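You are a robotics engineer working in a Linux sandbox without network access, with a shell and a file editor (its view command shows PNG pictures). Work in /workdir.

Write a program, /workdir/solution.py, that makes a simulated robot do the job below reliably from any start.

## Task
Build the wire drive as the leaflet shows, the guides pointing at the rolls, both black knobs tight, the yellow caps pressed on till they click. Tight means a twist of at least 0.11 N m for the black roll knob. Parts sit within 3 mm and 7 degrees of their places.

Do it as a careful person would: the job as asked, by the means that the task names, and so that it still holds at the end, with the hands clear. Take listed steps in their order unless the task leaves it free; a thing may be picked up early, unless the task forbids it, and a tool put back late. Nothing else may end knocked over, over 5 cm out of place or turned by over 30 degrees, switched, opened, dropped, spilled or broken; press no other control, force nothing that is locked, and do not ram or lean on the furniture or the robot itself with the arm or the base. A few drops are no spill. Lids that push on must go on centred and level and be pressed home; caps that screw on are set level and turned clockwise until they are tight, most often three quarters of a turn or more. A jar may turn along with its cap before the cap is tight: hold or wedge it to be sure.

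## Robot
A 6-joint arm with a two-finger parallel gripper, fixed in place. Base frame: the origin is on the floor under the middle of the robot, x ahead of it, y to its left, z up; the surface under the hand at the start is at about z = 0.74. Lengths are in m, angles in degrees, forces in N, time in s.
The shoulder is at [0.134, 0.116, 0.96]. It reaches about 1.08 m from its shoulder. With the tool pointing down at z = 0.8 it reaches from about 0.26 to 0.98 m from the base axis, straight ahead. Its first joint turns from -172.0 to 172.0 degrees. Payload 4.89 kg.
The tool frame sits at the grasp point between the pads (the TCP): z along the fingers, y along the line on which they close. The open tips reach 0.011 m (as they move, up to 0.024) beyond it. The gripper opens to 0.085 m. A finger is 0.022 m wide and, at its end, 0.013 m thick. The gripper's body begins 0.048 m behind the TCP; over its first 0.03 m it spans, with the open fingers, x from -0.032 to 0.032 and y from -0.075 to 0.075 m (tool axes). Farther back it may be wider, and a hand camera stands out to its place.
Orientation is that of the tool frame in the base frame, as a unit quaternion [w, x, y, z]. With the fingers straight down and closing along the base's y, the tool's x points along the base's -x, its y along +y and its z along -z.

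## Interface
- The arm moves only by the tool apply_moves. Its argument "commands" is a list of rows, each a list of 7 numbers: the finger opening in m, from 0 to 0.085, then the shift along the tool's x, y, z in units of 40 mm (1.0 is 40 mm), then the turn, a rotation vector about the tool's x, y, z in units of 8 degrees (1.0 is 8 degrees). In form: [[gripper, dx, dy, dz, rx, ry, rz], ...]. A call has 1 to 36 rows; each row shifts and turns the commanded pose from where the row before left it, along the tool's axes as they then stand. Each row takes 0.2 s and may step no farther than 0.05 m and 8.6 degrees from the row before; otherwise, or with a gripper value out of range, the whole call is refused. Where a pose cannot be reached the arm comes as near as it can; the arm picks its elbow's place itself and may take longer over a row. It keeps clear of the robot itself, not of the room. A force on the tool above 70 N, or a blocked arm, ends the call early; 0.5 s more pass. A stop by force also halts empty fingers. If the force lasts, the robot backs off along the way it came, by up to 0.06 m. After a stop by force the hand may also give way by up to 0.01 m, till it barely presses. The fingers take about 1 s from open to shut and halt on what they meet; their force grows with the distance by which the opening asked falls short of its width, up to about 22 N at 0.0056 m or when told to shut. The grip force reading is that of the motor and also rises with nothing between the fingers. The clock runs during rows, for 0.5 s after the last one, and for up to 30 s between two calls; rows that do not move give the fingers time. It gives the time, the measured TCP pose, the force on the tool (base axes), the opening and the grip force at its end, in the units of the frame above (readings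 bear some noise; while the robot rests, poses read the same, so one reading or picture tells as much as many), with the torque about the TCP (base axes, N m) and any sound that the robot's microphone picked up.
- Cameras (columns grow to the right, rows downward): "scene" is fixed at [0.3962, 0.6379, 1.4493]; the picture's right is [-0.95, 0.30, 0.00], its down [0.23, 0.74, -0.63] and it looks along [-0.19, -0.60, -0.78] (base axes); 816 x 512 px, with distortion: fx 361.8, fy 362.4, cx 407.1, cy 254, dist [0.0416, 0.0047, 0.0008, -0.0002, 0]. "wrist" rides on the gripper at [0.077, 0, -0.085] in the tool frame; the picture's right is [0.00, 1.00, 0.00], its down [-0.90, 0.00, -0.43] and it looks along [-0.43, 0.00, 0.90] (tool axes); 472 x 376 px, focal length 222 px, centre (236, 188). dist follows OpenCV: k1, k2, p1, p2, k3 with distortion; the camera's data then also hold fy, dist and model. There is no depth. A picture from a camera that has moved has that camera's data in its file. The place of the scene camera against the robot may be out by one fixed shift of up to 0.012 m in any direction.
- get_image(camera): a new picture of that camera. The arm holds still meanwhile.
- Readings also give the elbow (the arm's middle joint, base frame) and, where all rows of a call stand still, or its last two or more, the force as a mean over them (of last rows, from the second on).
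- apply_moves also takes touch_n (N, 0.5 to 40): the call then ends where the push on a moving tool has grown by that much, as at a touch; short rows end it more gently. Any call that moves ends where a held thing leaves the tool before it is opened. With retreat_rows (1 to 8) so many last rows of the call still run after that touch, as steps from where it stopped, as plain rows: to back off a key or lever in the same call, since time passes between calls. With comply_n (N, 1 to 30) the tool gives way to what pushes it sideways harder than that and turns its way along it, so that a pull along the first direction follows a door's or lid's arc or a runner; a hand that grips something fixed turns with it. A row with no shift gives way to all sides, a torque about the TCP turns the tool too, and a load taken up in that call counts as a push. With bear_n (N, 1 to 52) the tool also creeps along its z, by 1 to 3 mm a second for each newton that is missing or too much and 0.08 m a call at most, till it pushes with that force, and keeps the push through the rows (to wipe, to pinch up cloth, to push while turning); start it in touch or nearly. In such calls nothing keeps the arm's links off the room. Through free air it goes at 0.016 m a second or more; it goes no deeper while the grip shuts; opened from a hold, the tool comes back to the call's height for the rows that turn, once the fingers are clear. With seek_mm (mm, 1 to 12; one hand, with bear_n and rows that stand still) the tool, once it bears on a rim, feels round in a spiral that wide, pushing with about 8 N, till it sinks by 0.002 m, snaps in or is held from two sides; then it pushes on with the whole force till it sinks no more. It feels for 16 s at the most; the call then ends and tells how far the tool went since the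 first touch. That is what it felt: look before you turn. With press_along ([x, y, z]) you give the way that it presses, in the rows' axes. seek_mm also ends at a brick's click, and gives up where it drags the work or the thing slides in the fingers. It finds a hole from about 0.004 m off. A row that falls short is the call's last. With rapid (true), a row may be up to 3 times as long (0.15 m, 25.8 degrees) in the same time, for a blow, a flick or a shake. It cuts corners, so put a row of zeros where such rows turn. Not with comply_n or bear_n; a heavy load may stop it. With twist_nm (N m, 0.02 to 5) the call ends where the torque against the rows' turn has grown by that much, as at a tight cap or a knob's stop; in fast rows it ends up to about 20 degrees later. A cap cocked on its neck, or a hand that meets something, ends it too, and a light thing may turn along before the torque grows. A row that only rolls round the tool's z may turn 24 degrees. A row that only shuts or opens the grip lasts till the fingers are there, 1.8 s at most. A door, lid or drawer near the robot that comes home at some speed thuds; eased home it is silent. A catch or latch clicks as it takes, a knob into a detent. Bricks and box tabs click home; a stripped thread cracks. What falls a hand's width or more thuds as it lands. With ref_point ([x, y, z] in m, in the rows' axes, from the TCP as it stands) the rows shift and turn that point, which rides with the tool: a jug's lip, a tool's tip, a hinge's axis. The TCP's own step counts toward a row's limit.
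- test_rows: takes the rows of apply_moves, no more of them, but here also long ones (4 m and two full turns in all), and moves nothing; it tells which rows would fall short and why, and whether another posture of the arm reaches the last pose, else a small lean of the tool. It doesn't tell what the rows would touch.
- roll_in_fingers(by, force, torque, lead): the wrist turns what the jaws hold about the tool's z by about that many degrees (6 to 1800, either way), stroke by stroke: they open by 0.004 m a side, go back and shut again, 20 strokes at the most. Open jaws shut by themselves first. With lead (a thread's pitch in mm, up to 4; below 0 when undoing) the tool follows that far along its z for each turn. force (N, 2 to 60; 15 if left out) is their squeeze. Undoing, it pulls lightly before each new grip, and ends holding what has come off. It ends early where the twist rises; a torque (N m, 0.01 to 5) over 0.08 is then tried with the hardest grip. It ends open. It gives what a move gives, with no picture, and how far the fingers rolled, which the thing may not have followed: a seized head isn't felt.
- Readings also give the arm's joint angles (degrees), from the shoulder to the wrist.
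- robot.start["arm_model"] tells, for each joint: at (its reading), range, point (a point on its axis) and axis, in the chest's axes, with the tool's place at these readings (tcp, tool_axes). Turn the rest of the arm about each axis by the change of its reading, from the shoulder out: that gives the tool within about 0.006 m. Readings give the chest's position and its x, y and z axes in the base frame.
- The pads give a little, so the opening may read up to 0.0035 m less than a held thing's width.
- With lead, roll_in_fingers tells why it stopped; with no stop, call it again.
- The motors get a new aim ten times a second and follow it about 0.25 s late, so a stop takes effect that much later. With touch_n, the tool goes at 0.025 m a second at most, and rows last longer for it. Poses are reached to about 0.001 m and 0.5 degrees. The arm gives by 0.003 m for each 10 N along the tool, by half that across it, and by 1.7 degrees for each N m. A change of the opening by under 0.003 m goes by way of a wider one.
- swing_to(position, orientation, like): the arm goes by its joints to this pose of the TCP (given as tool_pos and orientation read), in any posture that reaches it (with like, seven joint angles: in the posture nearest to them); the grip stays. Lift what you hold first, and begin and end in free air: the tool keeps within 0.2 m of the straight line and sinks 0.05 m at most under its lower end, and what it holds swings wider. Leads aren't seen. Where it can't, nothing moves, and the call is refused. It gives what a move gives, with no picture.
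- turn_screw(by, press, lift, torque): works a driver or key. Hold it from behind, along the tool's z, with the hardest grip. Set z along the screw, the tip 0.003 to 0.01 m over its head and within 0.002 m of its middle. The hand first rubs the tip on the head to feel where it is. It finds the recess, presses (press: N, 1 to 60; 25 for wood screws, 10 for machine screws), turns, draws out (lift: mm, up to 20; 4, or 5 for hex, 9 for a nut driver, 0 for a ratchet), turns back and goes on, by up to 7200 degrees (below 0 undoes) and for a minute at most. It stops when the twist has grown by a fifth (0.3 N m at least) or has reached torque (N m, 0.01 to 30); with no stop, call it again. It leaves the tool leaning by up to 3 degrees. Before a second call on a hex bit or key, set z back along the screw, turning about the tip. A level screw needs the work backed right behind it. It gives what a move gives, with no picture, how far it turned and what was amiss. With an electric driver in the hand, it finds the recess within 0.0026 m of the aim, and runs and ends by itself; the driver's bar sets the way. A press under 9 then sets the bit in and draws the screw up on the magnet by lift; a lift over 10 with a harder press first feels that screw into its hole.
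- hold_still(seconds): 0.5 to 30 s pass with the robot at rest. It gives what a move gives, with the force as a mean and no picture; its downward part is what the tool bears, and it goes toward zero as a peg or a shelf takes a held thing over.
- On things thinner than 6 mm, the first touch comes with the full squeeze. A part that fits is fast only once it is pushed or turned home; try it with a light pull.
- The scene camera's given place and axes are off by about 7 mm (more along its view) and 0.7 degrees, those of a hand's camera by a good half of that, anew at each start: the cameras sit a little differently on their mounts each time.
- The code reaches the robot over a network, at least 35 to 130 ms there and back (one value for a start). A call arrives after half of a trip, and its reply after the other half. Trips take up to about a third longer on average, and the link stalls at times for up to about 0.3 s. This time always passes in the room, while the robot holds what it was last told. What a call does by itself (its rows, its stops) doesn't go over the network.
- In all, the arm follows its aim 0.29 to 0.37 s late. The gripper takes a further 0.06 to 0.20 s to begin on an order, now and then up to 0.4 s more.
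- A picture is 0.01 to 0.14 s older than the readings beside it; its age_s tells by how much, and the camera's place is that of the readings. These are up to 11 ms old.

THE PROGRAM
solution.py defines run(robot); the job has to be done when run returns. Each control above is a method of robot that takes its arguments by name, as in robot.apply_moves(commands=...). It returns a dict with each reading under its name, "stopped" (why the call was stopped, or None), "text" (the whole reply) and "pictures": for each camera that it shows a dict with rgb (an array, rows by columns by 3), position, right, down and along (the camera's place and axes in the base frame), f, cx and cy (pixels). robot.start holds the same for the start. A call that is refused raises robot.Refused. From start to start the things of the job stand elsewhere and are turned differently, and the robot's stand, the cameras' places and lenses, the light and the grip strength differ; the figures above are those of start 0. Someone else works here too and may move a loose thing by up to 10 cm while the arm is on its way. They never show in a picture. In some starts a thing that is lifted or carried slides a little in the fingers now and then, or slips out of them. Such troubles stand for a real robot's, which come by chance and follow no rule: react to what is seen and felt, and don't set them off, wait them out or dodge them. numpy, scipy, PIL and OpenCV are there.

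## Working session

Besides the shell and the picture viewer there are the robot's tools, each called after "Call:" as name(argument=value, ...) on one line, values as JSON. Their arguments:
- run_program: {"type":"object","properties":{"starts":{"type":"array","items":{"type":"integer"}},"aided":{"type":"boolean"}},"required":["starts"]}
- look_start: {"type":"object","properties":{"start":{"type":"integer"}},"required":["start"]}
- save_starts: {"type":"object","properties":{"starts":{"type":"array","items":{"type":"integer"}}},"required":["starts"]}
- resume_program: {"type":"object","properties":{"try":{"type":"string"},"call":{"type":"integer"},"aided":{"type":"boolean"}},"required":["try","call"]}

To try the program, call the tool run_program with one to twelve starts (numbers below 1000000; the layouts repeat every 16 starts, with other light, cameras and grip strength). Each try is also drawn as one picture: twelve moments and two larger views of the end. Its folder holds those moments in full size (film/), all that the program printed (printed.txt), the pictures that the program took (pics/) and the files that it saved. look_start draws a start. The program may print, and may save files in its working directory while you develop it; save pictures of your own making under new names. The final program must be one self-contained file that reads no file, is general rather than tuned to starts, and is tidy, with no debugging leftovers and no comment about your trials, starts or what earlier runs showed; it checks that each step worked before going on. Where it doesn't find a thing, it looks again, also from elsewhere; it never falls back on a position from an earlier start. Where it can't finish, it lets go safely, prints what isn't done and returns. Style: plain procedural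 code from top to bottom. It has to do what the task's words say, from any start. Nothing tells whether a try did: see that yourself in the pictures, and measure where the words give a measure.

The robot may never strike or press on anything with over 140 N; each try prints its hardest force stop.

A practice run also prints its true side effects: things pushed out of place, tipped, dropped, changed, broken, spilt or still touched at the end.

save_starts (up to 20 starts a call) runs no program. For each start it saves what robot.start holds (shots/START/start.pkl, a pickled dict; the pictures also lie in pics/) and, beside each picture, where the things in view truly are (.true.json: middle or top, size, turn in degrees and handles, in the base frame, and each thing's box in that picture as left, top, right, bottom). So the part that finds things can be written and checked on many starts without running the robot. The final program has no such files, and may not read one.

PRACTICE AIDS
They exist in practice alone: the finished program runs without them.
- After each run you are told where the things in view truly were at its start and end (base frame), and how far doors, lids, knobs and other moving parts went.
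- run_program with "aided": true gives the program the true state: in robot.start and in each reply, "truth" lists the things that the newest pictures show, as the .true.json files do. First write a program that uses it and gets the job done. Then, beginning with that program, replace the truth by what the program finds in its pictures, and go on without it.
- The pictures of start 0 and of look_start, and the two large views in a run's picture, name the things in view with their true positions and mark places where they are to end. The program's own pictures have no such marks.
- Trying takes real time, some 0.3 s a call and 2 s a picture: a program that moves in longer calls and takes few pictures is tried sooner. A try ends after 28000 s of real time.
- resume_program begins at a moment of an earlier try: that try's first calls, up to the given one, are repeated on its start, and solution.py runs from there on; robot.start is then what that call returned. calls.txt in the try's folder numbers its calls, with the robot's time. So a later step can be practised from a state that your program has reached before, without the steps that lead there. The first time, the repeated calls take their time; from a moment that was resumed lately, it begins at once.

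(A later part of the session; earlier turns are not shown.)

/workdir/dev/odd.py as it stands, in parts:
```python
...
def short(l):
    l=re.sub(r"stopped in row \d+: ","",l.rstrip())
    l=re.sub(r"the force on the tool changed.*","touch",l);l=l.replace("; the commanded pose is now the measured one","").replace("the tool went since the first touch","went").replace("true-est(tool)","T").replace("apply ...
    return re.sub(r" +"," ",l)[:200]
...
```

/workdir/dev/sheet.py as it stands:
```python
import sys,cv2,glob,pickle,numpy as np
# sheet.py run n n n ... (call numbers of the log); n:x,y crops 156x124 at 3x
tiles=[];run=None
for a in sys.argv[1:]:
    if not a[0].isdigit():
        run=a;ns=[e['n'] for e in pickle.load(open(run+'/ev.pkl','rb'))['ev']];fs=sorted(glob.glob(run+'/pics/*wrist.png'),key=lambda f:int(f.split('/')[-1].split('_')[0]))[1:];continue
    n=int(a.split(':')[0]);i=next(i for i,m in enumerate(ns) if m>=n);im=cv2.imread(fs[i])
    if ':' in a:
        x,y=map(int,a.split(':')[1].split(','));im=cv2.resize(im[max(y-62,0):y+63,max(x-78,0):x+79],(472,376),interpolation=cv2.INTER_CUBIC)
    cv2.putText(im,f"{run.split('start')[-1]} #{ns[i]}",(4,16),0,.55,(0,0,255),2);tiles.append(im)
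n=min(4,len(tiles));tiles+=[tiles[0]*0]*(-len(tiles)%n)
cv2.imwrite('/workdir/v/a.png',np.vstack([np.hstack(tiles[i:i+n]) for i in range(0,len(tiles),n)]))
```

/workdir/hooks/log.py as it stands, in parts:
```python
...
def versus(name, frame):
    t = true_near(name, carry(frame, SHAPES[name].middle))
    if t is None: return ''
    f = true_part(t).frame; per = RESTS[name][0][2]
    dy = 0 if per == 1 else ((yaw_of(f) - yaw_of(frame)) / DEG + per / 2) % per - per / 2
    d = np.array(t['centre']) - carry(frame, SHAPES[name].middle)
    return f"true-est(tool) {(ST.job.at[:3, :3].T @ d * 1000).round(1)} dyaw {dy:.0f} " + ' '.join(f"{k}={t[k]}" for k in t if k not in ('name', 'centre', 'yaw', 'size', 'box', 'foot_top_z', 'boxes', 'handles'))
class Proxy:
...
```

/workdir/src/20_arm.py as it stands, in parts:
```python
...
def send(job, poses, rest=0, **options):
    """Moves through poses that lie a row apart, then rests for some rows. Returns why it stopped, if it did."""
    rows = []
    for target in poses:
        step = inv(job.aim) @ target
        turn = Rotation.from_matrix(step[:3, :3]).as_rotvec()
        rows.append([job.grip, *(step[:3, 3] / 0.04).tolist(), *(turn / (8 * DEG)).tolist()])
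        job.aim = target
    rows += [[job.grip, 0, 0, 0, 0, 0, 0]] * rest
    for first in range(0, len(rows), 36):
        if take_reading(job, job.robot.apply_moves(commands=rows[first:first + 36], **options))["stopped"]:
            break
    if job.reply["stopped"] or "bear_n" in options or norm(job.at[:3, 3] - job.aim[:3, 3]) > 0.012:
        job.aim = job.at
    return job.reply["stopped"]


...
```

Call:
run_program(starts=[49,50,51,52,54,55,56,58,60,61,62,63], aided=true)

```text
start 49: the program ran to its end; ended at 1093 s after 445 calls; force stops 0; side effects: none; picture: runs/017_start49/film.png
truly, at the start (base frame, m): small pinion middle [0.254, 0.701, 0.75], turned 97.0 degrees; guide block middle [0.545, 0.737, 0.756], turned -127.0 degrees; blue inlet guide middle [0.454, 0.716, 0.747], turned 88.0 degrees; brass outlet guide middle [0.728, 0.515, 0.747], turned 133.0 degrees; large gear middle [0.367, 0.674, 0.751], turned 173.0 degrees; feed roll middle [0.183, 0.894, 0.746], turned 71.0 degrees; red pressure arm middle [0.403, 0.846, 0.749], turned -138.0 degrees; orange tensioner middle [0.699, 0.604, 0.747], turned -49.0 degrees; large gear middle [0.597, 0.418, 0.751], turned 128.0 degrees; feed roll middle [0.852, 0.251, 0.746], turned -133.0 degrees; green pressure arm middle [0.864, 0.426, 0.749], turned -53.0 degrees; orange tensioner middle [0.797, 0.189, 0.747], turned 153.0 degrees; black roll knob middle [0.123, 0.786, 0.749], turned 151.0 degrees; yellow pivot cap middle [0.332, 0.734, 0.747], turned 120.0 degrees; black roll knob middle [0.709, 0.341, 0.749], turned 124.0 degrees; yellow pivot cap middle [0.907, 0.284, 0.747], turned -29.0 degrees
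truly, at the end (base frame, m): small pinion middle [0.487, 0.515, 0.822], turned 71.0 degrees; guide block middle [0.515, 0.543, 0.828], turned -45.0 degrees; blue inlet guide middle [0.456, 0.603, 0.828], turned 135.0 degrees; brass outlet guide middle [0.574, 0.485, 0.828], turned -45.0 degrees; large gear middle [0.48, 0.553, 0.823], turned -171.0 degrees; feed roll middle [0.48, 0.554, 0.828], turned 44.0 degrees; red pressure arm middle [0.502, 0.597, 0.832], turned -45.0 degrees; orange tensioner middle [0.619, 0.547, 0.83], turned 45.0 degrees; large gear middle [0.524, 0.508, 0.823], turned 132.0 degrees; feed roll middle [0.524, 0.508, 0.828], turned -170.0 degrees; green pressure arm middle [0.568, 0.529, 0.832], turned -45.0 degrees; orange tensioner middle [0.521, 0.648, 0.833], turned 45.0 degrees; black roll knob middle [0.525, 0.508, 0.844], turned 150.0 degrees; yellow pivot cap middle [0.536, 0.587, 0.846], turned 107.0 degrees; black roll knob middle [0.479, 0.553, 0.844], turned 121.0 degrees; yellow pivot cap middle [0.559, 0.564, 0.846], turned -43.0 degrees
Setback: the green arm is no longer where it was seen
Setback: the green arm did not go into its seat
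The wire drive is built.

start 50: the program ran to its end; ended at 422 s after 167 calls; force stops 0; side effects: none; picture: runs/017_start50/film.png
truly, at the start (base frame, m): small pinion middle [0.209, 0.681, 0.75], turned 94.0 degrees; guide block middle [0.258, 0.767, 0.756], turned -15.0 degrees; blue inlet guide middle [0.236, 0.818, 0.747], turned -146.0 degrees; brass outlet guide middle [0.589, 0.607, 0.747], turned 134.0 degrees; large gear middle [0.353, 0.898, 0.751], turned 101.0 degrees; feed roll middle [0.02, 0.747, 0.746], turned -32.0 degrees; red pressure arm middle [0.51, 0.694, 0.749], turned 152.0 degrees; orange tensioner middle [0.582, 0.546, 0.747], turned 134.0 degrees; large gear middle [0.643, 0.293, 0.751], turned 93.0 degrees; feed roll middle [0.549, 0.21, 0.746], turned -27.0 degrees; green pressure arm middle [0.44, 0.386, 0.749], turned -54.0 degrees; orange tensioner middle [0.744, 0.451, 0.747], turned 95.0 degrees; black roll knob middle [0.141, 0.773, 0.749], turned -156.0 degrees; yellow pivot cap middle [0.1, 0.825, 0.747], turned 37.0 degrees; black roll knob middle [0.524, 0.346, 0.749], turned -114.0 degrees; yellow pivot cap middle [0.645, 0.484, 0.747], turned -147.0 degrees
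truly, at the end (base frame, m): small pinion middle [0.209, 0.681, 0.75], turned 94.0 degrees; guide block middle [0.349, 0.59, 0.825], turned -45.0 degrees; blue inlet guide middle [0.236, 0.818, 0.747], turned -146.0 degrees; brass outlet guide middle [0.589, 0.607, 0.747], turned 134.0 degrees; large gear middle [0.353, 0.898, 0.751], turned 101.0 degrees; feed roll middle [0.02, 0.747, 0.746], turned -32.0 degrees; red pressure arm middle [0.51, 0.694, 0.749], turned 152.0 degrees; orange tensioner middle [0.582, 0.546, 0.747], turned 134.0 degrees; large gear middle [0.643, 0.293, 0.751], turned 93.0 degrees; feed roll middle [0.549, 0.21, 0.746], turned -27.0 degrees; green pressure arm middle [0.44, 0.386, 0.749], turned -54.0 degrees; orange tensioner middle [0.744, 0.451, 0.747], turned 95.0 degrees; black roll knob middle [0.141, 0.773, 0.749], turned -156.0 degrees; yellow pivot cap middle [0.1, 0.825, 0.747], turned 37.0 degrees; black roll knob middle [0.524, 0.346, 0.749], turned -114.0 degrees; yellow pivot cap middle [0.645, 0.484, 0.747], turned -147.0 degrees
Setback: the block has slid in the fingers
Stopped: the block was not found. Not fitted: block, pinion, gear, gear, roll, roll, blue guide, brass guide, knob, knob, red arm, green arm, tensioner, tensioner, cap, cap

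start 51: the program ran to its end; ended at 1128 s after 436 calls; force stops 0; side effects: none; picture: runs/017_start51/film.png
truly, at the start (base frame, m): small pinion middle [0.03, 0.911, 0.75], turned -66.0 degrees; guide block middle [0.275, 0.712, 0.756], turned -1.0 degrees; blue inlet guide middle [0.253, 0.851, 0.747], turned 169.0 degrees; brass outlet guide middle [0.66, 0.595, 0.747], turned 138.0 degrees; large gear middle [0.125, 0.964, 0.751], turned -60.0 degrees; feed roll middle [0.118, 0.844, 0.746], turned 42.0 degrees; red pressure arm middle [0.318, 0.783, 0.749], turned 161.0 degrees; orange tensioner middle [0.78, 0.387, 0.747], turned 17.0 degrees; large gear middle [0.772, 0.29, 0.751], turned 143.0 degrees; feed roll middle [0.619, 0.207, 0.746], turned -88.0 degrees; green pressure arm middle [0.561, 0.685, 0.749], turned 80.0 degrees; orange tensioner middle [0.704, 0.263, 0.747], turned 101.0 degrees; black roll knob middle [0.117, 0.773, 0.749], turned -49.0 degrees; yellow pivot cap middle [0.186, 0.845, 0.747], turned -155.0 degrees; black roll knob middle [0.543, 0.302, 0.749], turned 151.0 degrees; yellow pivot cap middle [0.536, 0.489, 0.747], turned 141.0 degrees
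truly, at the end (base frame, m): small pinion middle [0.381, 0.551, 0.822], turned -100.0 degrees; guide block middle [0.409, 0.578, 0.828], turned 135.0 degrees; blue inlet guide middle [0.35, 0.639, 0.828], turned 135.0 degrees; brass outlet guide middle [0.469, 0.519, 0.828], turned -45.0 degrees; large gear middle [0.374, 0.588, 0.823], turned -20.0 degrees; feed roll middle [0.373, 0.588, 0.828], turned 3.0 degrees; red pressure arm middle [0.395, 0.629, 0.832], turned -40.0 degrees; orange tensioner middle [0.512, 0.584, 0.83], turned 45.0 degrees; large gear middle [0.419, 0.543, 0.823], turned 102.0 degrees; feed roll middle [0.419, 0.543, 0.828], turned -129.0 degrees; green pressure arm middle [0.461, 0.566, 0.832], turned -46.0 degrees; orange tensioner middle [0.413, 0.682, 0.83], turned 46.0 degrees; black roll knob middle [0.373, 0.588, 0.844], turned -120.0 degrees; yellow pivot cap middle [0.43, 0.622, 0.846], turned -179.0 degrees; black roll knob middle [0.419, 0.543, 0.844], turned -151.0 degrees; yellow pivot cap middle [0.452, 0.6, 0.846], turned 106.0 degrees
Setback: the fingers did not shut on the gear
The wire drive is built.

start 52: the program ran to its end; ended at 1180 s after 473 calls; force stops 0; side effects: none; picture: runs/017_start52/film.png
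truly, at the start (base frame, m): small pinion middle [0.447, -0.255, 0.75], turned 49.0 degrees; guide block middle [0.763, -0.232, 0.756], turned 59.0 degrees; blue inlet guide middle [0.654, -0.151, 0.747], turned -29.0 degrees; brass outlet guide middle [0.633, -0.457, 0.747], turned 90.0 degrees; large gear middle [0.657, 0.059, 0.751], turned 153.0 degrees; feed roll middle [0.47, 0.119, 0.746], turned -44.0 degrees; red pressure arm middle [0.545, -0.118, 0.749], turned -49.0 degrees; orange tensioner middle [0.752, -0.465, 0.747], turned 85.0 degrees; large gear middle [0.466, -0.492, 0.751], turned 152.0 degrees; feed roll middle [0.442, -0.725, 0.746], turned 16.0 degrees; green pressure arm middle [0.804, -0.741, 0.749], turned 3.0 degrees; orange tensioner middle [0.76, -0.657, 0.747], turned -20.0 degrees; black roll knob middle [0.49, 0.003, 0.749], turned -71.0 degrees; yellow pivot cap middle [0.586, -0.009, 0.747], turned -173.0 degrees; black roll knob middle [0.632, -0.684, 0.749], turned 44.0 degrees; yellow pivot cap middle [0.495, -0.663, 0.747], turned 75.0 degrees
truly, at the end (base frame, m): small pinion middle [0.509, -0.33, 0.822], turned 51.0 degrees; guide block middle [0.548, -0.33, 0.828], turned 90.0 degrees; blue inlet guide middle [0.549, -0.246, 0.828], turned 89.0 degrees; brass outlet guide middle [0.548, -0.414, 0.828], turned -90.0 degrees; large gear middle [0.53, -0.362, 0.823], turned 82.0 degrees; feed roll middle [0.53, -0.363, 0.828], turned -125.0 degrees; red pressure arm middle [0.577, -0.283, 0.832], turned -91.0 degrees; orange tensioner middle [0.625, -0.261, 0.834], turned 0.0 degrees; large gear middle [0.53, -0.298, 0.823], turned 126.0 degrees; feed roll middle [0.53, -0.297, 0.828], turned 6.0 degrees; green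 pressure arm middle [0.575, -0.376, 0.832], turned -92.0 degrees; orange tensioner middle [0.625, -0.4, 0.83], turned -1.0 degrees; black roll knob middle [0.53, -0.298, 0.844], turned -94.0 degrees; yellow pivot cap middle [0.594, -0.346, 0.846], turned 158.0 degrees; black roll knob middle [0.53, -0.362, 0.844], turned 16.0 degrees; yellow pivot cap middle [0.594, -0.314, 0.846], turned 104.0 degrees
Setback: the fingers did not shut on the pinion
Setback: the tensioner did not go into its seat
The wire drive is built.

start 54: the program ran to its end; ended at 1065 s after 434 calls; force stops 0; side effects: none; picture: runs/017_start54/film.png
truly, at the start (base frame, m): small pinion middle [0.218, 0.8, 0.75], turned -169.0 degrees; guide block middle [0.408, 0.753, 0.756], turned 132.0 degrees; blue inlet guide middle [0.357, 0.793, 0.747], turned 114.0 degrees; brass outlet guide middle [0.722, 0.508, 0.747], turned -159.0 degrees; large gear middle [0.337, 0.882, 0.751], turned -176.0 degrees; feed roll middle [0.19, 0.667, 0.746], turned -34.0 degrees; red pressure arm middle [0.511, 0.697, 0.749], turned 61.0 degrees; orange tensioner middle [0.741, 0.357, 0.747], turned 8.0 degrees; large gear middle [0.682, 0.446, 0.751], turned 40.0 degrees; feed roll middle [0.578, 0.281, 0.746], turned -16.0 degrees; green pressure arm middle [0.474, 0.401, 0.749], turned 81.0 degrees; orange tensioner middle [0.663, 0.227, 0.747], turned -152.0 degrees; black roll knob middle [0.178, 0.852, 0.749], turned 119.0 degrees; yellow pivot cap middle [0.256, 0.881, 0.747], turned -127.0 degrees; black roll knob middle [0.599, 0.437, 0.749], turned 26.0 degrees; yellow pivot cap middle [0.76, 0.284, 0.747], turned -54.0 degrees
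truly, at the end (base frame, m): small pinion middle [0.381, 0.551, 0.822], turned 175.0 degrees; guide block middle [0.409, 0.579, 0.828], turned 135.0 degrees; blue inlet guide middle [0.349, 0.638, 0.828], turned 135.0 degrees; brass outlet guide middle [0.469, 0.519, 0.828], turned -45.0 degrees; large gear middle [0.418, 0.543, 0.823], turned 95.0 degrees; feed roll middle [0.418, 0.543, 0.828], turned -140.0 degrees; red pressure arm middle [0.395, 0.632, 0.832], turned -45.0 degrees; orange tensioner middle [0.413, 0.683, 0.83], turned 45.0 degrees; large gear middle [0.374, 0.588, 0.823], turned 142.0 degrees; feed roll middle [0.374, 0.588, 0.828], turned 88.0 degrees; green pressure arm middle [0.462, 0.565, 0.832], turned -45.0 degrees; orange tensioner middle [0.512, 0.584, 0.83], turned 45.0 degrees; black roll knob middle [0.373, 0.588, 0.844], turned 71.0 degrees; yellow pivot cap middle [0.43, 0.622, 0.846], turned -153.0 degrees; black roll knob middle [0.419, 0.543, 0.844], turned 73.0 degrees; yellow pivot cap middle [0.453, 0.6, 0.846], turned 31.0 degrees
Setback: the pinion is no longer where it was seen
The wire drive is built.

start 55: the program ran to its end; ended at 1029 s after 397 calls; force stops 0; side effects: none; picture: runs/017_start55/film.png
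truly, at the start (base frame, m): small pinion middle [0.221, 0.673, 0.75], turned 168.0 degrees; guide block middle [0.299, 0.776, 0.756], turned 37.0 degrees; blue inlet guide middle [0.517, 0.81, 0.747], turned -85.0 degrees; brass outlet guide middle [0.651, 0.527, 0.747], turned 112.0 degrees; large gear middle [0.286, 0.56, 0.751], turned 45.0 degrees; feed roll middle [0.232, 0.803, 0.746], turned 33.0 degrees; red pressure arm middle [0.414, 0.715, 0.749], turned 108.0 degrees; orange tensioner middle [0.534, 0.657, 0.747], turned 44.0 degrees; large gear middle [0.525, 0.403, 0.751], turned -152.0 degrees; feed roll middle [0.622, 0.232, 0.746], turned 177.0 degrees; green pressure arm middle [0.875, 0.307, 0.749], turned -171.0 degrees; orange tensioner middle [0.575, 0.465, 0.747], turned -66.0 degrees; black roll knob middle [0.109, 0.769, 0.749], turned -66.0 degrees; yellow pivot cap middle [0.351, 0.76, 0.747], turned -158.0 degrees; black roll knob middle [0.635, 0.383, 0.749], turned -146.0 degrees; yellow pivot cap middle [0.717, 0.504, 0.747], turned -123.0 degrees
truly, at the end (base frame, m): small pinion middle [0.417, 0.515, 0.822], turned 142.0 degrees; guide block middle [0.444, 0.544, 0.828], turned -45.0 degrees; blue inlet guide middle [0.385, 0.603, 0.828], turned 135.0 degrees; brass outlet guide middle [0.504, 0.484, 0.828], turned -45.0 degrees; large gear middle [0.454, 0.508, 0.823], turned -35.0 degrees; feed roll middle [0.409, 0.554, 0.828], turned 7.0 degrees; red pressure arm middle [0.431, 0.597, 0.832], turned -45.0 degrees; orange tensioner middle [0.548, 0.548, 0.83], turned 45.0 degrees; large gear middle [0.409, 0.553, 0.823], turned 4.0 degrees; feed roll middle [0.455, 0.508, 0.828], turned 141.0 degrees; green pressure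 arm middle [0.498, 0.53, 0.832], turned -45.0 degrees; orange tensioner middle [0.449, 0.646, 0.83], turned 45.0 degrees; black roll knob middle [0.409, 0.553, 0.844], turned -124.0 degrees; yellow pivot cap middle [0.465, 0.587, 0.846], turned -173.0 degrees; black roll knob middle [0.454, 0.508, 0.844], turned -87.0 degrees; yellow pivot cap middle [0.488, 0.564, 0.846], turned -118.0 degrees
The wire drive is built.

start 56: the program ran to its end; ended at 1083 s after 443 calls; force stops 0; side effects: none; picture: runs/017_start56/film.png
truly, at the start (base frame, m): small pinion middle [0.802, -0.516, 0.75], turned -67.0 degrees; guide block middle [0.831, -0.287, 0.756], turned 38.0 degrees; blue inlet guide middle [0.774, -0.419, 0.747], turned 23.0 degrees; brass outlet guide middle [0.596, -0.833, 0.747], turned -119.0 degrees; large gear middle [0.965, -0.366, 0.751], turned -16.0 degrees; feed roll middle [0.882, -0.075, 0.746], turned -37.0 degrees; red pressure arm middle [0.639, -0.298, 0.749], turned -121.0 degrees; orange tensioner middle [0.544, -0.579, 0.747], turned 48.0 degrees; large gear middle [0.54, -0.709, 0.751], turned 64.0 degrees; feed roll middle [0.374, -0.603, 0.746], turned 131.0 degrees; green pressure arm middle [0.457, -0.53, 0.749], turned -11.0 degrees; orange tensioner middle [0.461, -0.777, 0.747], turned -18.0 degrees; black roll knob middle [0.729, -0.186, 0.749], turned 101.0 degrees; yellow pivot cap middle [0.891, -0.242, 0.747], turned -143.0 degrees; black roll knob middle [0.318, -0.707, 0.749], turned -64.0 degrees; yellow pivot cap middle [0.22, -0.704, 0.747], turned -85.0 degrees
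truly, at the end (base frame, m): small pinion middle [0.586, -0.416, 0.822], turned -71.0 degrees; guide block middle [0.614, -0.444, 0.828], turned 44.0 degrees; blue inlet guide middle [0.673, -0.385, 0.828], turned 44.0 degrees; brass outlet guide middle [0.555, -0.504, 0.828], turned -135.0 degrees; large gear middle [0.578, -0.454, 0.823], turned -121.0 degrees; feed roll middle [0.578, -0.454, 0.828], turned -142.0 degrees; red pressure arm middle [0.667, -0.431, 0.832], turned -135.0 degrees; orange tensioner middle [0.717, -0.449, 0.83], turned -45.0 degrees; large gear middle [0.624, -0.409, 0.823], turned 178.0 degrees; feed roll middle [0.624, -0.409, 0.828], turned -136.0 degrees; green pressure arm middle [0.6, -0.497, 0.832], turned -135.0 degrees; orange tensioner middle [0.618, -0.548, 0.83], turned -45.0 degrees; black roll knob middle [0.578, -0.454, 0.844], turned 120.0 degrees; yellow pivot cap middle [0.635, -0.488, 0.846], turned -168.0 degrees; black roll knob middle [0.624, -0.409, 0.844], turned -52.0 degrees; yellow pivot cap middle [0.658, -0.465, 0.846], turned -43.0 degrees
Setback: the fingers did not shut on the brass guide
The wire drive is built.

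start 58: the program ran to its end; ended at 1050 s after 410 calls; force stops 0; side effects: none; picture: runs/017_start58/film.png
truly, at the start (base frame, m): small pinion middle [0.203, 0.509, 0.75], turned -14.0 degrees; guide block middle [0.352, 0.804, 0.756], turned 94.0 degrees; blue inlet guide middle [0.232, 0.658, 0.747], turned -111.0 degrees; brass outlet guide middle [0.633, 0.346, 0.747], turned 149.0 degrees; large gear middle [0.165, 0.575, 0.751], turned 152.0 degrees; feed roll middle [0.097, 0.641, 0.746], turned 130.0 degrees; red pressure arm middle [0.526, 0.559, 0.749], turned -20.0 degrees; orange tensioner middle [0.35, 0.312, 0.747], turned -19.0 degrees; large gear middle [0.444, 0.32, 0.751], turned 15.0 degrees; feed roll middle [0.58, 0.264, 0.746], turned 158.0 degrees; green pressure arm middle [0.555, 0.454, 0.749], turned -128.0 degrees; orange tensioner middle [0.709, 0.392, 0.747], turned 52.0 degrees; black roll knob middle [0.062, 0.776, 0.749], turned 144.0 degrees; yellow pivot cap middle [0.197, 0.882, 0.747], turned -37.0 degrees; black roll knob middle [0.524, 0.18, 0.749], turned 99.0 degrees; yellow pivot cap middle [0.636, 0.09, 0.747], turned -152.0 degrees
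truly, at the end (base frame, m): small pinion middle [0.345, 0.445, 0.822], turned -8.0 degrees; guide block middle [0.374, 0.473, 0.828], turned 135.0 degrees; blue inlet guide middle [0.314, 0.533, 0.828], turned 135.0 degrees; brass outlet guide middle [0.433, 0.413, 0.828], turned -45.0 degrees; large gear middle [0.338, 0.482, 0.823], turned -153.0 degrees; feed roll middle [0.338, 0.483, 0.828], turned 175.0 degrees; red pressure arm middle [0.36, 0.525, 0.832], turned -44.0 degrees; orange tensioner middle [0.378, 0.576, 0.83], turned 45.0 degrees; large gear middle [0.383, 0.437, 0.823], turned 8.0 degrees; feed roll middle [0.383, 0.436, 0.828], turned -168.0 degrees; green pressure arm middle [0.426, 0.459, 0.832], turned -45.0 degrees; orange tensioner middle [0.477, 0.478, 0.83], turned 45.0 degrees; black roll knob middle [0.383, 0.437, 0.844], turned 146.0 degrees; yellow pivot cap middle [0.417, 0.494, 0.846], turned -2.0 degrees; black roll knob middle [0.338, 0.482, 0.844], turned 112.0 degrees; yellow pivot cap middle [0.395, 0.516, 0.846], turned -104.0 degrees
The wire drive is built.

start 60: the program ran to its end; ended at 1014 s after 410 calls; force stops 0; side effects: none; picture: runs/017_start60/film.png
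truly, at the start (base frame, m): small pinion middle [0.744, 0.347, 0.75], turned 16.0 degrees; guide block middle [0.669, 0.387, 0.756], turned -114.0 degrees; blue inlet guide middle [0.834, 0.353, 0.747], turned 72.0 degrees; brass outlet guide middle [0.895, -0.116, 0.747], turned -165.0 degrees; large gear middle [0.841, 0.47, 0.751], turned 25.0 degrees; feed roll middle [0.72, 0.515, 0.746], turned 39.0 degrees; red pressure arm middle [0.93, 0.12, 0.749], turned 35.0 degrees; orange tensioner middle [0.907, -0.024, 0.747], turned 106.0 degrees; large gear middle [0.701, -0.057, 0.751], turned 111.0 degrees; feed roll middle [0.674, -0.189, 0.746], turned -36.0 degrees; green pressure arm middle [0.799, -0.133, 0.749], turned -104.0 degrees; orange tensioner middle [0.848, 0.028, 0.747], turned -95.0 degrees; black roll knob middle [0.794, 0.62, 0.749], turned -160.0 degrees; yellow pivot cap middle [0.704, 0.591, 0.747], turned 78.0 degrees; black roll knob middle [0.795, -0.288, 0.749], turned 146.0 degrees; yellow pivot cap middle [0.897, -0.195, 0.747], turned 39.0 degrees
truly, at the end (base frame, m): small pinion middle [0.709, 0.17, 0.822], turned -73.0 degrees; guide block middle [0.748, 0.17, 0.828], turned -90.0 degrees; blue inlet guide middle [0.749, 0.254, 0.828], turned 90.0 degrees; brass outlet guide middle [0.749, 0.086, 0.828], turned -90.0 degrees; large gear middle [0.73, 0.202, 0.823], turned 84.0 degrees; feed roll middle [0.73, 0.138, 0.828], turned -72.0 degrees; red pressure arm middle [0.775, 0.217, 0.832], turned -88.0 degrees; orange tensioner middle [0.825, 0.1, 0.83], turned 0.0 degrees; large gear middle [0.73, 0.138, 0.823], turned 52.0 degrees; feed roll middle [0.73, 0.202, 0.828], turned 59.0 degrees; green pressure arm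 middle [0.776, 0.124, 0.832], turned -92.0 degrees; orange tensioner middle [0.825, 0.24, 0.83], turned 0.0 degrees; black roll knob middle [0.73, 0.138, 0.844], turned -158.0 degrees; yellow pivot cap middle [0.794, 0.186, 0.846], turned 108.0 degrees; black roll knob middle [0.73, 0.202, 0.844], turned 154.0 degrees; yellow pivot cap middle [0.794, 0.154, 0.846], turned 109.0 degrees
The wire drive is built.

start 61: the program ran to its end; ended at 1020 s after 415 calls; force stops 0; side effects: none; picture: runs/017_start61/film.png
truly, at the start (base frame, m): small pinion middle [0.184, 0.495, 0.75], turned 167.0 degrees; guide block middle [0.174, 0.654, 0.756], turned 139.0 degrees; blue inlet guide middle [0.281, 0.741, 0.747], turned 121.0 degrees; brass outlet guide middle [0.526, 0.463, 0.747], turned 77.0 degrees; large gear middle [0.25, 0.84, 0.751], turned -39.0 degrees; feed roll middle [-0.059, 0.673, 0.746], turned 83.0 degrees; red pressure arm middle [0.086, 0.62, 0.749], turned -77.0 degrees; orange tensioner middle [0.584, 0.2, 0.747], turned 42.0 degrees; large gear middle [0.515, 0.368, 0.751], turned -52.0 degrees; feed roll middle [0.467, 0.148, 0.746], turned -41.0 degrees; green pressure arm middle [0.436, 0.267, 0.749], turned -103.0 degrees; orange tensioner middle [0.644, 0.258, 0.747], turned -88.0 degrees; black roll knob middle [0.038, 0.786, 0.749], turned -9.0 degrees; yellow pivot cap middle [0.221, 0.678, 0.747], turned 110.0 degrees; black roll knob middle [0.555, 0.258, 0.749], turned -16.0 degrees; yellow pivot cap middle [0.6, 0.403, 0.747], turned 39.0 degrees
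truly, at the end (base frame, m): small pinion middle [0.31, 0.409, 0.822], turned -136.0 degrees; guide block middle [0.338, 0.437, 0.828], turned 135.0 degrees; blue inlet guide middle [0.279, 0.497, 0.828], turned 135.0 degrees; brass outlet guide middle [0.397, 0.378, 0.828], turned -44.0 degrees; large gear middle [0.347, 0.402, 0.823], turned -143.0 degrees; feed roll middle [0.347, 0.402, 0.828], turned -36.0 degrees; red pressure arm middle [0.325, 0.49, 0.832], turned -45.0 degrees; orange tensioner middle [0.344, 0.542, 0.833], turned 45.0 degrees; large gear middle [0.303, 0.447, 0.823], turned 44.0 degrees; feed roll middle [0.302, 0.447, 0.828], turned 83.0 degrees; green pressure arm middle [0.391, 0.423, 0.832], turned -46.0 degrees; orange tensioner middle [0.442, 0.442, 0.83], turned 44.0 degrees; black roll knob middle [0.348, 0.402, 0.844], turned -11.0 degrees; yellow pivot cap middle [0.359, 0.481, 0.846], turned 83.0 degrees; black roll knob middle [0.303, 0.447, 0.844], turned -3.0 degrees; yellow pivot cap middle [0.382, 0.458, 0.846], turned 4.0 degrees
Setback: the fingers did not shut on the red arm
The wire drive is built.

start 62: the program ran to its end; ended at 1086 s after 430 calls; force stops 0; side effects: none; picture: runs/017_start62/film.png
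truly, at the start (base frame, m): small pinion middle [0.462, 0.126, 0.75], turned -32.0 degrees; guide block middle [0.443, 0.298, 0.756], turned -177.0 degrees; blue inlet guide middle [0.713, 0.222, 0.747], turned -26.0 degrees; brass outlet guide middle [0.642, -0.326, 0.747], turned -148.0 degrees; large gear middle [0.719, 0.351, 0.751], turned -58.0 degrees; feed roll middle [0.54, 0.22, 0.746], turned -79.0 degrees; red pressure arm middle [0.712, 0.075, 0.749], turned -103.0 degrees; orange tensioner middle [0.717, -0.409, 0.747], turned -67.0 degrees; large gear middle [0.507, -0.125, 0.751], turned 143.0 degrees; feed roll middle [0.507, -0.387, 0.746], turned 103.0 degrees; green pressure arm middle [0.703, -0.123, 0.749], turned -145.0 degrees; orange tensioner middle [0.609, -0.147, 0.747], turned 112.0 degrees; black roll knob middle [0.542, 0.273, 0.749], turned -10.0 degrees; yellow pivot cap middle [0.589, 0.333, 0.747], turned -95.0 degrees; black roll knob middle [0.551, -0.293, 0.749], turned -122.0 degrees; yellow pivot cap middle [0.631, -0.206, 0.747], turned 7.0 degrees
truly, at the end (base frame, m): small pinion middle [0.508, 0.02, 0.822], turned -11.0 degrees; guide block middle [0.549, 0.019, 0.828], turned 90.0 degrees; blue inlet guide middle [0.549, 0.104, 0.828], turned 90.0 degrees; brass outlet guide middle [0.548, -0.065, 0.828], turned -90.0 degrees; large gear middle [0.53, -0.012, 0.823], turned -151.0 degrees; feed roll middle [0.53, -0.011, 0.828], turned 144.0 degrees; red pressure arm middle [0.576, 0.067, 0.832], turned -88.0 degrees; orange tensioner middle [0.624, 0.09, 0.83], turned 0.0 degrees; large gear middle [0.53, 0.051, 0.823], turned 144.0 degrees; feed roll middle [0.53, 0.052, 0.828], turned 72.0 degrees; green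 pressure arm middle [0.576, -0.028, 0.832], turned -90.0 degrees; orange tensioner middle [0.628, -0.05, 0.833], turned 0.0 degrees; black roll knob middle [0.53, -0.012, 0.844], turned 8.0 degrees; yellow pivot cap middle [0.594, 0.004, 0.846], turned -165.0 degrees; black roll knob middle [0.53, 0.052, 0.844], turned -105.0 degrees; yellow pivot cap middle [0.594, 0.036, 0.846], turned 27.0 degrees
Setback: the fingers met something beside the pinion
Setback: the fingers met something beside the pinion
Setback: the gear is no longer where it was seen
The wire drive is built.

start 63: the program ran to its end; ended at 1062 s after 410 calls; force stops 0; side effects: none; picture: runs/017_start63/film.png
truly, at the start (base frame, m): small pinion middle [0.346, 0.289, 0.75], turned 14.0 degrees; guide block middle [0.242, 0.614, 0.756], turned -140.0 degrees; blue inlet guide middle [0.349, 0.69, 0.747], turned -36.0 degrees; brass outlet guide middle [0.671, 0.315, 0.747], turned 69.0 degrees; large gear middle [0.263, 0.437, 0.751], turned -51.0 degrees; feed roll middle [0.075, 0.567, 0.746], turned 19.0 degrees; red pressure arm middle [0.48, 0.571, 0.749], turned -69.0 degrees; orange tensioner middle [0.796, 0.292, 0.747], turned 78.0 degrees; large gear middle [0.684, 0.024, 0.751], turned -116.0 degrees; feed roll middle [0.573, 0.242, 0.746], turned 176.0 degrees; green pressure arm middle [0.61, 0.488, 0.749], turned -32.0 degrees; orange tensioner middle [0.745, 0.068, 0.747], turned -32.0 degrees; black roll knob middle [0.161, 0.59, 0.749], turned 51.0 degrees; yellow pivot cap middle [0.129, 0.618, 0.747], turned -131.0 degrees; black roll knob middle [0.58, 0.13, 0.749], turned -29.0 degrees; yellow pivot cap middle [0.87, 0.177, 0.747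], turned -109.0 degrees
truly, at the end (base frame, m): small pinion middle [0.381, 0.338, 0.822], turned -11.0 degrees; guide block middle [0.41, 0.367, 0.828], turned 135.0 degrees; blue inlet guide middle [0.35, 0.426, 0.828], turned 135.0 degrees; brass outlet guide middle [0.468, 0.307, 0.828], turned -45.0 degrees; large gear middle [0.373, 0.376, 0.823], turned -96.0 degrees; feed roll middle [0.419, 0.33, 0.828], turned -81.0 degrees; red pressure arm middle [0.395, 0.418, 0.832], turned -41.0 degrees; orange tensioner middle [0.512, 0.372, 0.83], turned 45.0 degrees; large gear middle [0.419, 0.331, 0.823], turned -142.0 degrees; feed roll middle [0.373, 0.375, 0.828], turned 132.0 degrees; green pressure arm middle [0.461, 0.353, 0.832], turned -46.0 degrees; orange tensioner middle [0.414, 0.47, 0.83], turned 45.0 degrees; black roll knob middle [0.373, 0.376, 0.844], turned -19.0 degrees; yellow pivot cap middle [0.453, 0.387, 0.846], turned 143.0 degrees; black roll knob middle [0.419, 0.331, 0.844], turned 64.0 degrees; yellow pivot cap middle [0.43, 0.41, 0.846], turned -112.0 degrees
Setback: the gear has slid in the fingers
The wire drive is built.
```

```bash
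cd /workdir
cat > dev/lg.py <<'EOF'
import sys,re
# lg.py run from to : short log lines between call numbers
def short(l):
    l=re.sub(r"stopped in row (\d+): ",r"r\1 ",l.rstrip())
    l=re.sub(r"the force on the tool changed.*","touch",l);l=l.replace("; the commanded pose is now the measured one","").replace("the tool went since the first touch","went").replace("true-est(tool)","T").replace("apply_moves ","")
    return re.sub(r" +"," ",l)[:230]
a=sys.argv[1:]
while a:
    run,lo,hi=a[:3];a=a[3:];print('==',run)
    for l in open(f'/workdir/runs/{run}/log.txt'):
        m=re.search(r"#(\d+)",l)
        if m and int(lo)<=int(m[1])<=int(hi): print(short(l))
EOF
python3 dev/lg.py 017_start50 25 60; for s in 49 52 61 62; do grep -n "SEAT tens" runs/017_start$s/log.txt | cut -c1-150; done
```

```text
== 017_start50
 78.2 #26 survey (0, 0.22, 0, 0.33, 5, -5) 16
 82.9 #28 survey (-0.33, 0.22, 0, 0.33, 12, 0) 16 ['block', 'blue guide', 'brass guide', 'cap', 'cap', 'gear', 'gear', 'green arm', 'knob', 'knob', 'pinion', 'red arm', 'roll', 'roll', 'tensioner', 'tensioner']
 87.4 #31 inspect block [-191. 95.] f0.61 s0.53 c0.00 v1.00 q8.9 -> block [-189. 95.] f0.54 s0.56 c0.00 v1.00 q9.7 T [ 0.7 -0.4 -0.1] dyaw -1 tilt=0
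 87.4 #31 grip final t0 w16 o30 m17
 90.4 #33 follow True T [ 1. -1.2 -0.1] dyaw 1 tilt=0
 96.5 #37 hold slid 0.1 turned 0.5 s0.40 op15.8 T [ 0.8 -0.8 -1.8] dyaw 0 tilt=0
 100.9 #40 hold slid 0.1 turned 0.0 s0.17 op0.1 T [-15.9 -0.4 17.1] dyaw 0 tilt=117
 100.9 #40 !! bring_over the block has slid in the fingers
 100.9 #41 {} uv [ 1. 19. 50.] op 0.0001 F [-0.1, -0.2, 0.5] r1 the held thing left the tool
 115.4 #47 survey (-0.11, 0.03, -80, 0.28, 35, 15) 15
 120.9 #49 survey (0, -0.06, 0, 0.26, 30, 10) 15
 128.0 #51 survey (0.11, 0.03, 80, 0.28, 35, 15) 15
 133.8 #53 survey (0.1, 0.16, 70, 0.26, 10, 0) 15
 140.9 #55 survey (-0.1, 0.16, -70, 0.26, 10, 0) 15
 147.2 #57 survey (-0.39, 0.03, 0, 0.35, 8, 0) 15
 153.2 #59 survey (-0.15, 0.03, 0, 0.35, 8, 0) 15
163: 989.8 #376   SEAT tensioner True s0.35 [ 0.7  0.  -0.4  0.2] true-est(tool) [-1.   0.4 -3.2] dyaw 0 tilt=16 cpu 70
172:1024.5 #397   SEAT tensioner True s0.47 [-0.2  0.2  0.1 -0.5] true-est(tool) [ 0.9 -0.3 -0.2] dyaw 0 tilt=0 cpu 71
169:1053.4 #394   SEAT tensioner True s0.36 [-0.7  0.   1.5 -0.4] true-est(tool) [ 1.4  0.1 -3.7] dyaw 0 tilt=8 cpu 77
184:1111.2 #427   SEAT tensioner True s0.41 [-0.1 -0.   0.3  0.4] true-est(tool) [0.9 1.1 0.3] dyaw -1 tilt=0 cpu 80
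151: 922.3 #350   SEAT tensioner True s0.35 [ 0.5 -0.2 -0.8  0.3] true-est(tool) [-1.9  0.4 -3.2] dyaw 0 tilt=16 cpu 68
160: 958.7 #370   SEAT tensioner True s0.46 [-0.   0.1 -0.7  0.2] true-est(tool) [-1.   0.5 -0.1] dyaw -1 tilt=0 cpu 69
159: 940.3 #346   SEAT tensioner True s0.47 [-0.2 -0.2 -1.1 -0.3] true-est(tool) [ 0.7 -1.2 -0.1] dyaw -0 tilt=0 cpu 79
175:1010.9 #383   SEAT tensioner True s0.38 [ 0.8 -0.1 -0.4 -1.5] true-est(tool) [-2.5 -1.2 -3.2] dyaw -0 tilt=17 cpu 83
```

```bash
cd /workdir; python3 dev/lg.py 017_start49 366 376 017_start52 372 394 017_start61 340 350 017_start62 370 383
```

```text
== 017_start49
 976.3 #370 {'touch_n': 3} uv [-71. 118. 49.] op 0.0148 F [-0.3, -0.3, -0.6] r3 touch
 983.6 #372 {'bear_n': 8, 'seek_mm': 3} uv [-70. 121. 34.] op 0.0147 F [-0.1, 0.3, 1.9] went: [0.0004, 0.0003, -0.0065] | r3 it sank and bears again, or is held from two sides
 986.5 #373 hold slid 0.6 turned 0.4 s0.24 op14.7 T [-0.8 0.6 -5.7] dyaw 0 tilt=16
 986.5 #373 lowered [-0.1 0.2 -2.4 -0.3 -1.2 -0.3]
 989.8 #376 SEAT tensioner True s0.35 [ 0.7 0. -0.4 0.2] T [-1. 0.4 -3.2] dyaw 0 tilt=16 cpu 70
== 017_start52
1017.6 #372 {'touch_n': 3} uv [-187. 145. -45.] op 0.0147 F [-0.3, -0.6, -0.3] r6 touch
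1022.8 #374 put down [-197. 124. -64.]
1025.1 #376 inspect tensioner [-197. 124.] f0.56 s0.41 c0.00 v1.00 q7.3 -> tensioner [-198. 123.] f0.53 s0.46 c0.00 v1.00 q7.6 T [ 2.2 0.4 -0.2] dyaw 1 tilt=0
1025.1 #376 grip final t0 w15 o29 m17
1027.9 #378 follow True T [ 2.2 0.6 -0.2] dyaw 1 tilt=0
1035.2 #383 hold slid 0.4 turned 0.0 s0.30 op14.7 T [1.5 0.3 1.7] dyaw 1 tilt=0
1039.3 #386 hold slid 0.2 turned 0.0 s0.41 op14.7 T [1.9 1. 1.3] dyaw 0 tilt=0
1042.2 #389 {'touch_n': 3} uv [-70. 117. 44.] op 0.0147 F [0.6, 0.3, -0.3] r5 touch
1049.9 #391 hold slid 2.0 turned 0.9 s0.19 op14.7 T [ 3.2 1. -1.8] dyaw -0 tilt=8
1049.9 #391 lowered [-1.9 0.9 1.9 -0.5 -0.7 0.3]
1053.4 #394 SEAT tensioner True s0.36 [-0.7 0. 1.5 -0.4] T [ 1.4 0.1 -3.7] dyaw 0 tilt=8 cpu 77
== 017_start61
 907.8 #342 hold slid 0.1 turned 0.2 s0.42 op14.4 T [-0.8 0.4 0.2] dyaw 0 tilt=0
 909.1 #344 {'touch_n': 3} uv [-70. 118. 45.] op 0.0144 F [-0.4, 0.7, 0.6] r4 touch
 916.4 #346 {'bear_n': 8, 'seek_mm': 3} uv [-71. 121. 34.] op 0.0144 F [0.2, 0.3, 1.7] went: [0.0, -0.0001, -0.007] | r3 it sank and bears again, or is held from two sides
 919.1 #347 hold slid 0.6 turned 0.1 s0.23 op14.4 T [-1.5 0.9 -5.7] dyaw -0 tilt=16
 919.1 #347 lowered [-0.4 0.4 -2.6 0.2 -0.6 0.3]
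 922.3 #350 SEAT tensioner True s0.35 [ 0.5 -0.2 -0.8 0.3] T [-1.9 0.4 -3.2] dyaw 0 tilt=16 cpu 68
== 017_start62
 991.2 #372 hold slid 0.2 turned 0.4 s0.40 op14.1 T [ 0.6 -0.9 0.4] dyaw -0 tilt=0
 996.8 #377 {'touch_n': 3} uv [ 71. 119. 49.] op 0.0141 F [0.2, -0.7, -0.8] r3 touch
1004.1 #379 {'bear_n': 8, 'seek_mm': 3} uv [ 72. 121. 34.] op 0.0141 F [0.9, 0.0, 0.6] went: [0.0001, -0.0005, -0.0091] | r3 it sank and bears again, or is held from two sides
1007.4 #380 hold slid 1.7 turned 0.4 s0.16 op14.1 T [-3.3 -1.3 -5.7] dyaw 0 tilt=16
1007.4 #380 lowered [ 0.8 -0.1 -2.5 0.1 -2.5 -0.5]
1010.9 #383 SEAT tensioner True s0.38 [ 0.8 -0.1 -0.4 -1.5] T [-2.5 -1.2 -3.2] dyaw -0 tilt=17 cpu 83
```

```bash
cd /workdir; for s in 49 51 52 54 55 56 58 60 61 62 63; do awk '/hold slid/{h=h2; h2=$0; sub(/.*true-est\(tool\)/,"",h2); sub(/dyaw.*/,"",h2)} /grip final/{buf=""} /touch_n.: 3|seek_mm/{ match($0,/uv \[[^]]*\]/); u=substr($0,RSTART+3,RLENGTH-3); match($0,/row [0-9]+/); f=substr($0,RSTART+4,RLENGTH-4); buf=buf ((index($0,"seek_mm"))?" SEEK ":" T ") u " r" f} /lowered/{match($0,/\[.*\]/); low=substr($0,RSTART,RLENGTH)} /SEAT (blue|brass|tens)/{print $4, "'$s'", h, buf, low}' runs/017_start$s/log.txt | tr -s ' '; done | sort
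```

```text
blue 49 [-0.1 -0.4 -0.6] T [-107. 18. 43.] r4 [-1. 0.2 0.1 0.2 0.4 0.1]
blue 51 [1. 1.2 0. ] T [-105. 17. 43.] r3 SEEK [-108. 19. 33.] r [-0.6 0.6 0.7 -0.9 -1.3 -0.5]
blue 52 [-0.4 0.3 0.4] T [-107. 19. 44.] r4 [-0.6 -0.4 0.1 0.2 -0.2 -0.1]
blue 54 [ 1.3 -0.6 0.8] T [-106. 19. 42.] r5 [-0.7 -0.3 0.6 0.1 -0.2 0.1]
blue 55 [1.5 0. 0. ] T [-106. 19. 42.] r5 [-0.3 0.5 0.8 0.1 -0.2 0. ]
blue 56 [ 0.3 -1.3 -0.2] T [-108. 19. 43.] r4 SEEK [-109. 19. 36.] r3 [-0.5 -1.2 -0.4 0.1 0.4 -1.1]
blue 58 [-0.8 0.6 0.1] T [-109. 18. 42.] r5 [-0.2 0.4 0.7 0.3 -0.3 0.1]
blue 60 [0.1 0.6 0.7] T [-108. 19. 43.] r4 [-0.5 0.3 0.5 0. -0.6 -0. ]
blue 61 [-0. -1.2 -0.3] T [-108. 20. 42.] r4 [-0.8 -0.2 0. 0.3 0.4 0.1]
blue 62 [ 1.8 -0.1 -0.1] T [-106. 19. 43.] r4 [-1.1 0.8 -0. 0.3 0.1 -0.1]
blue 63 [ 0.6 0.5 -1. ] T [-108. 19. 42.] r5 [-0.2 0. -0.1 -0.2 0.2 0. ]
brass 49 [ 1. -1.2 -0.9] T [106. 17. 43.] r4 SEEK [107. 19. 34.] r3 [-0.7 -1.5 -1.1 0.6 0.9 -0.3]
brass 51 [-0. -1.1 -0.3] T [110. 18. 42.] r5 [-1. -0.8 -0.4 0. -0. -0.1]
brass 52 [ 1.9 -1.4 -0.6] T [107. 17. 42.] r5 SEEK [109. 17. 33.] r3 [-2.7 -0.7 -1.6 -0.2 -0.7 0.4]
brass 54 [0.6 0.3 0.1] T [107. 19. 43.] r4 [-0.6 -0.5 0.1 -0.1 0.4 -0. ]
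brass 55 [-1. 0.4 -0.1] T [109. 19. 41.] r4 [-0.7 -0.1 0.4 -0.1 0.2 0. ]
brass 56 [0.5 0.4 0.6] T [107. 19. 42.] r5 SEEK [109. 20. 34.] r3 [-1.9 -1.7 -1.4 0.3 0.2 -1.1]
brass 58 [ 1.7 -0.3 -0.5] T [106. 18. 43.] r5 [-0.6 -0.1 -0.4 0.1 0.6 -0.2]
brass 60 [ 1.3 -1. 0. ] T [105. 18. 43.] r4 [-0.5 -0.7 -0. -0.2 0.4 -0.1]
brass 61 [ 0.5 -0.3 -0.1] T [107. 19. 43.] r4 SEEK [108. 19. 33.] r3 [-2. -0.7 -1.3 -0.2 -0.5 1.4]
brass 62 [-0.5 -0. -1.1] T [108. 18. 40.] r5 [-1.3 0.3 -0.8 -0.1 0.9 -0.1]
brass 63 [ 1. -0.8 -0.9] T [108. 18. 43.] r5 [-0.4 -0.5 0. 0. 0.5 -0.1]
tensioner 49 [0.4 0.6 0.7] T [-71. 118. 49.] r3 SEEK [-70. 121. 34.] r3 [-0.1 0.2 -2.4 -0.3 -1.2 -0.3]
tensioner 49 [0.4 0.8 0.7] T [ 70. 117. 49.] r4 [-1.5 0.3 0.7 0. -0.4 0.2]
tensioner 51 [ 1.3 -0.3 0.8] T [ 70. 117. 47.] r3 [-0.8 -0.6 0.9 0.1 -1.1 -0.3]
tensioner 51 [ 1.5 -1. 0.8] T [-69. 119. 44.] r5 SEEK [-70. 121. 36.] r3 [-1.7 0.5 -0.5 0. -1.5 1.9]
tensioner 52 [1.7 0.3 0.8] T [ 69. 117. 45.] r4 [-0.8 -0.2 0.9 0. 0. -0.2]
tensioner 52 [1.9 1. 1.3] T [-70. 117. 44.] r5 [-1.9 0.9 1.9 -0.5 -0.7 0.3]
tensioner 54 [ 0.1 -0.3 0.8] T [ 70. 118. 49.] r3 SEEK [ 70. 121. 37.] r [-1.1 0.3 0.2 -0.3 -1.2 -0.3]
tensioner 54 [-0.4 -0.7 0.7] T [-70. 119. 49.] r2 [-0.5 -0.7 0.8 -0.1 -0. 0. ]
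tensioner 55 [ 0.8 -0.9 0. ] T [-69. 118. 50.] r3 [-1.1 0.5 0.3 0.1 0.1 -0.2]
tensioner 55 [ 0.9 -0.7 -0.3] T [ 71. 118. 48.] r3 SEEK [ 71. 121. 36.] r [-1.2 -0.1 0.2 1.3 -0.9 -0.9]
tensioner 56 [-0.2 -0.1 0.7] T [-71. 118. 47.] r4 [-1.4 0.1 0.3 0.1 -2.3 0.2]
tensioner 56 [-0.9 0.6 0.6] T [ 70. 119. 48.] r3 [-1.2 -0.2 0.3 0. -1.2 0.1]
tensioner 58 [ 0.3 0.5 -0.6] T [-70. 121. 44.] r5 [-0.9 0.3 0.4 0.3 0.1 0. ]
tensioner 58 [ 1. 1.1 -0.2] T [ 69. 118. 49.] r3 [-1. -0.4 -0.1 -0.2 -0.7 0. ]
tensioner 60 [0.9 0.3 0. ] T [-70. 115. 46.] r4 SEEK [-70. 119. 36.] r [-1. -0.5 -0.5 -0.9 -0.4 -1.8]
tensioner 60 [2.1 1. 0.7] T [ 70. 117. 46.] r4 [-0.5 0.8 0.6 -0.3 -0.2 -0.2]
tensioner 61 [-0.5 0.3 0.4] T [ 70. 120. 45.] r5 [-1.3 0.5 -0.2 0.1 -1.1 -0.2]
tensioner 61 [-0.8 0.4 0.2] T [-70. 118. 45.] r4 SEEK [-71. 121. 34.] r3 [-0.4 0.4 -2.6 0.2 -0.6 0.3]
tensioner 62 [ 0.2 -0.7 0.1] T [-69. 119. 49.] r3 [-1. 0.1 -0.1 -0.2 -0.4 -0.2]
tensioner 62 [ 0.6 -0.9 0.4] T [ 71. 119. 49.] r3 SEEK [ 72. 121. 34.] r3 [ 0.8 -0.1 -2.5 0.1 -2.5 -0.5]
tensioner 63 [0.9 0.4 0.8] T [-70. 120. 38.] r6 [ 0.4 0.4 0.7 0.3 0.7 -0. ]
tensioner 63 [1.9 0.7 0.7] T [ 69. 117. 50.] r3 [-1.2 -0.4 0.6 0.3 -0.1 -0.2]
```

```bash
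cd /workdir; python3 dev/sheet.py runs/017_start49 373:236,150 376:236,190 runs/017_start52 391:236,150 394:236,190 runs/017_start61 342:236,150 347:236,150 350:236,190 370:236,190
```

```text
(no output)
```

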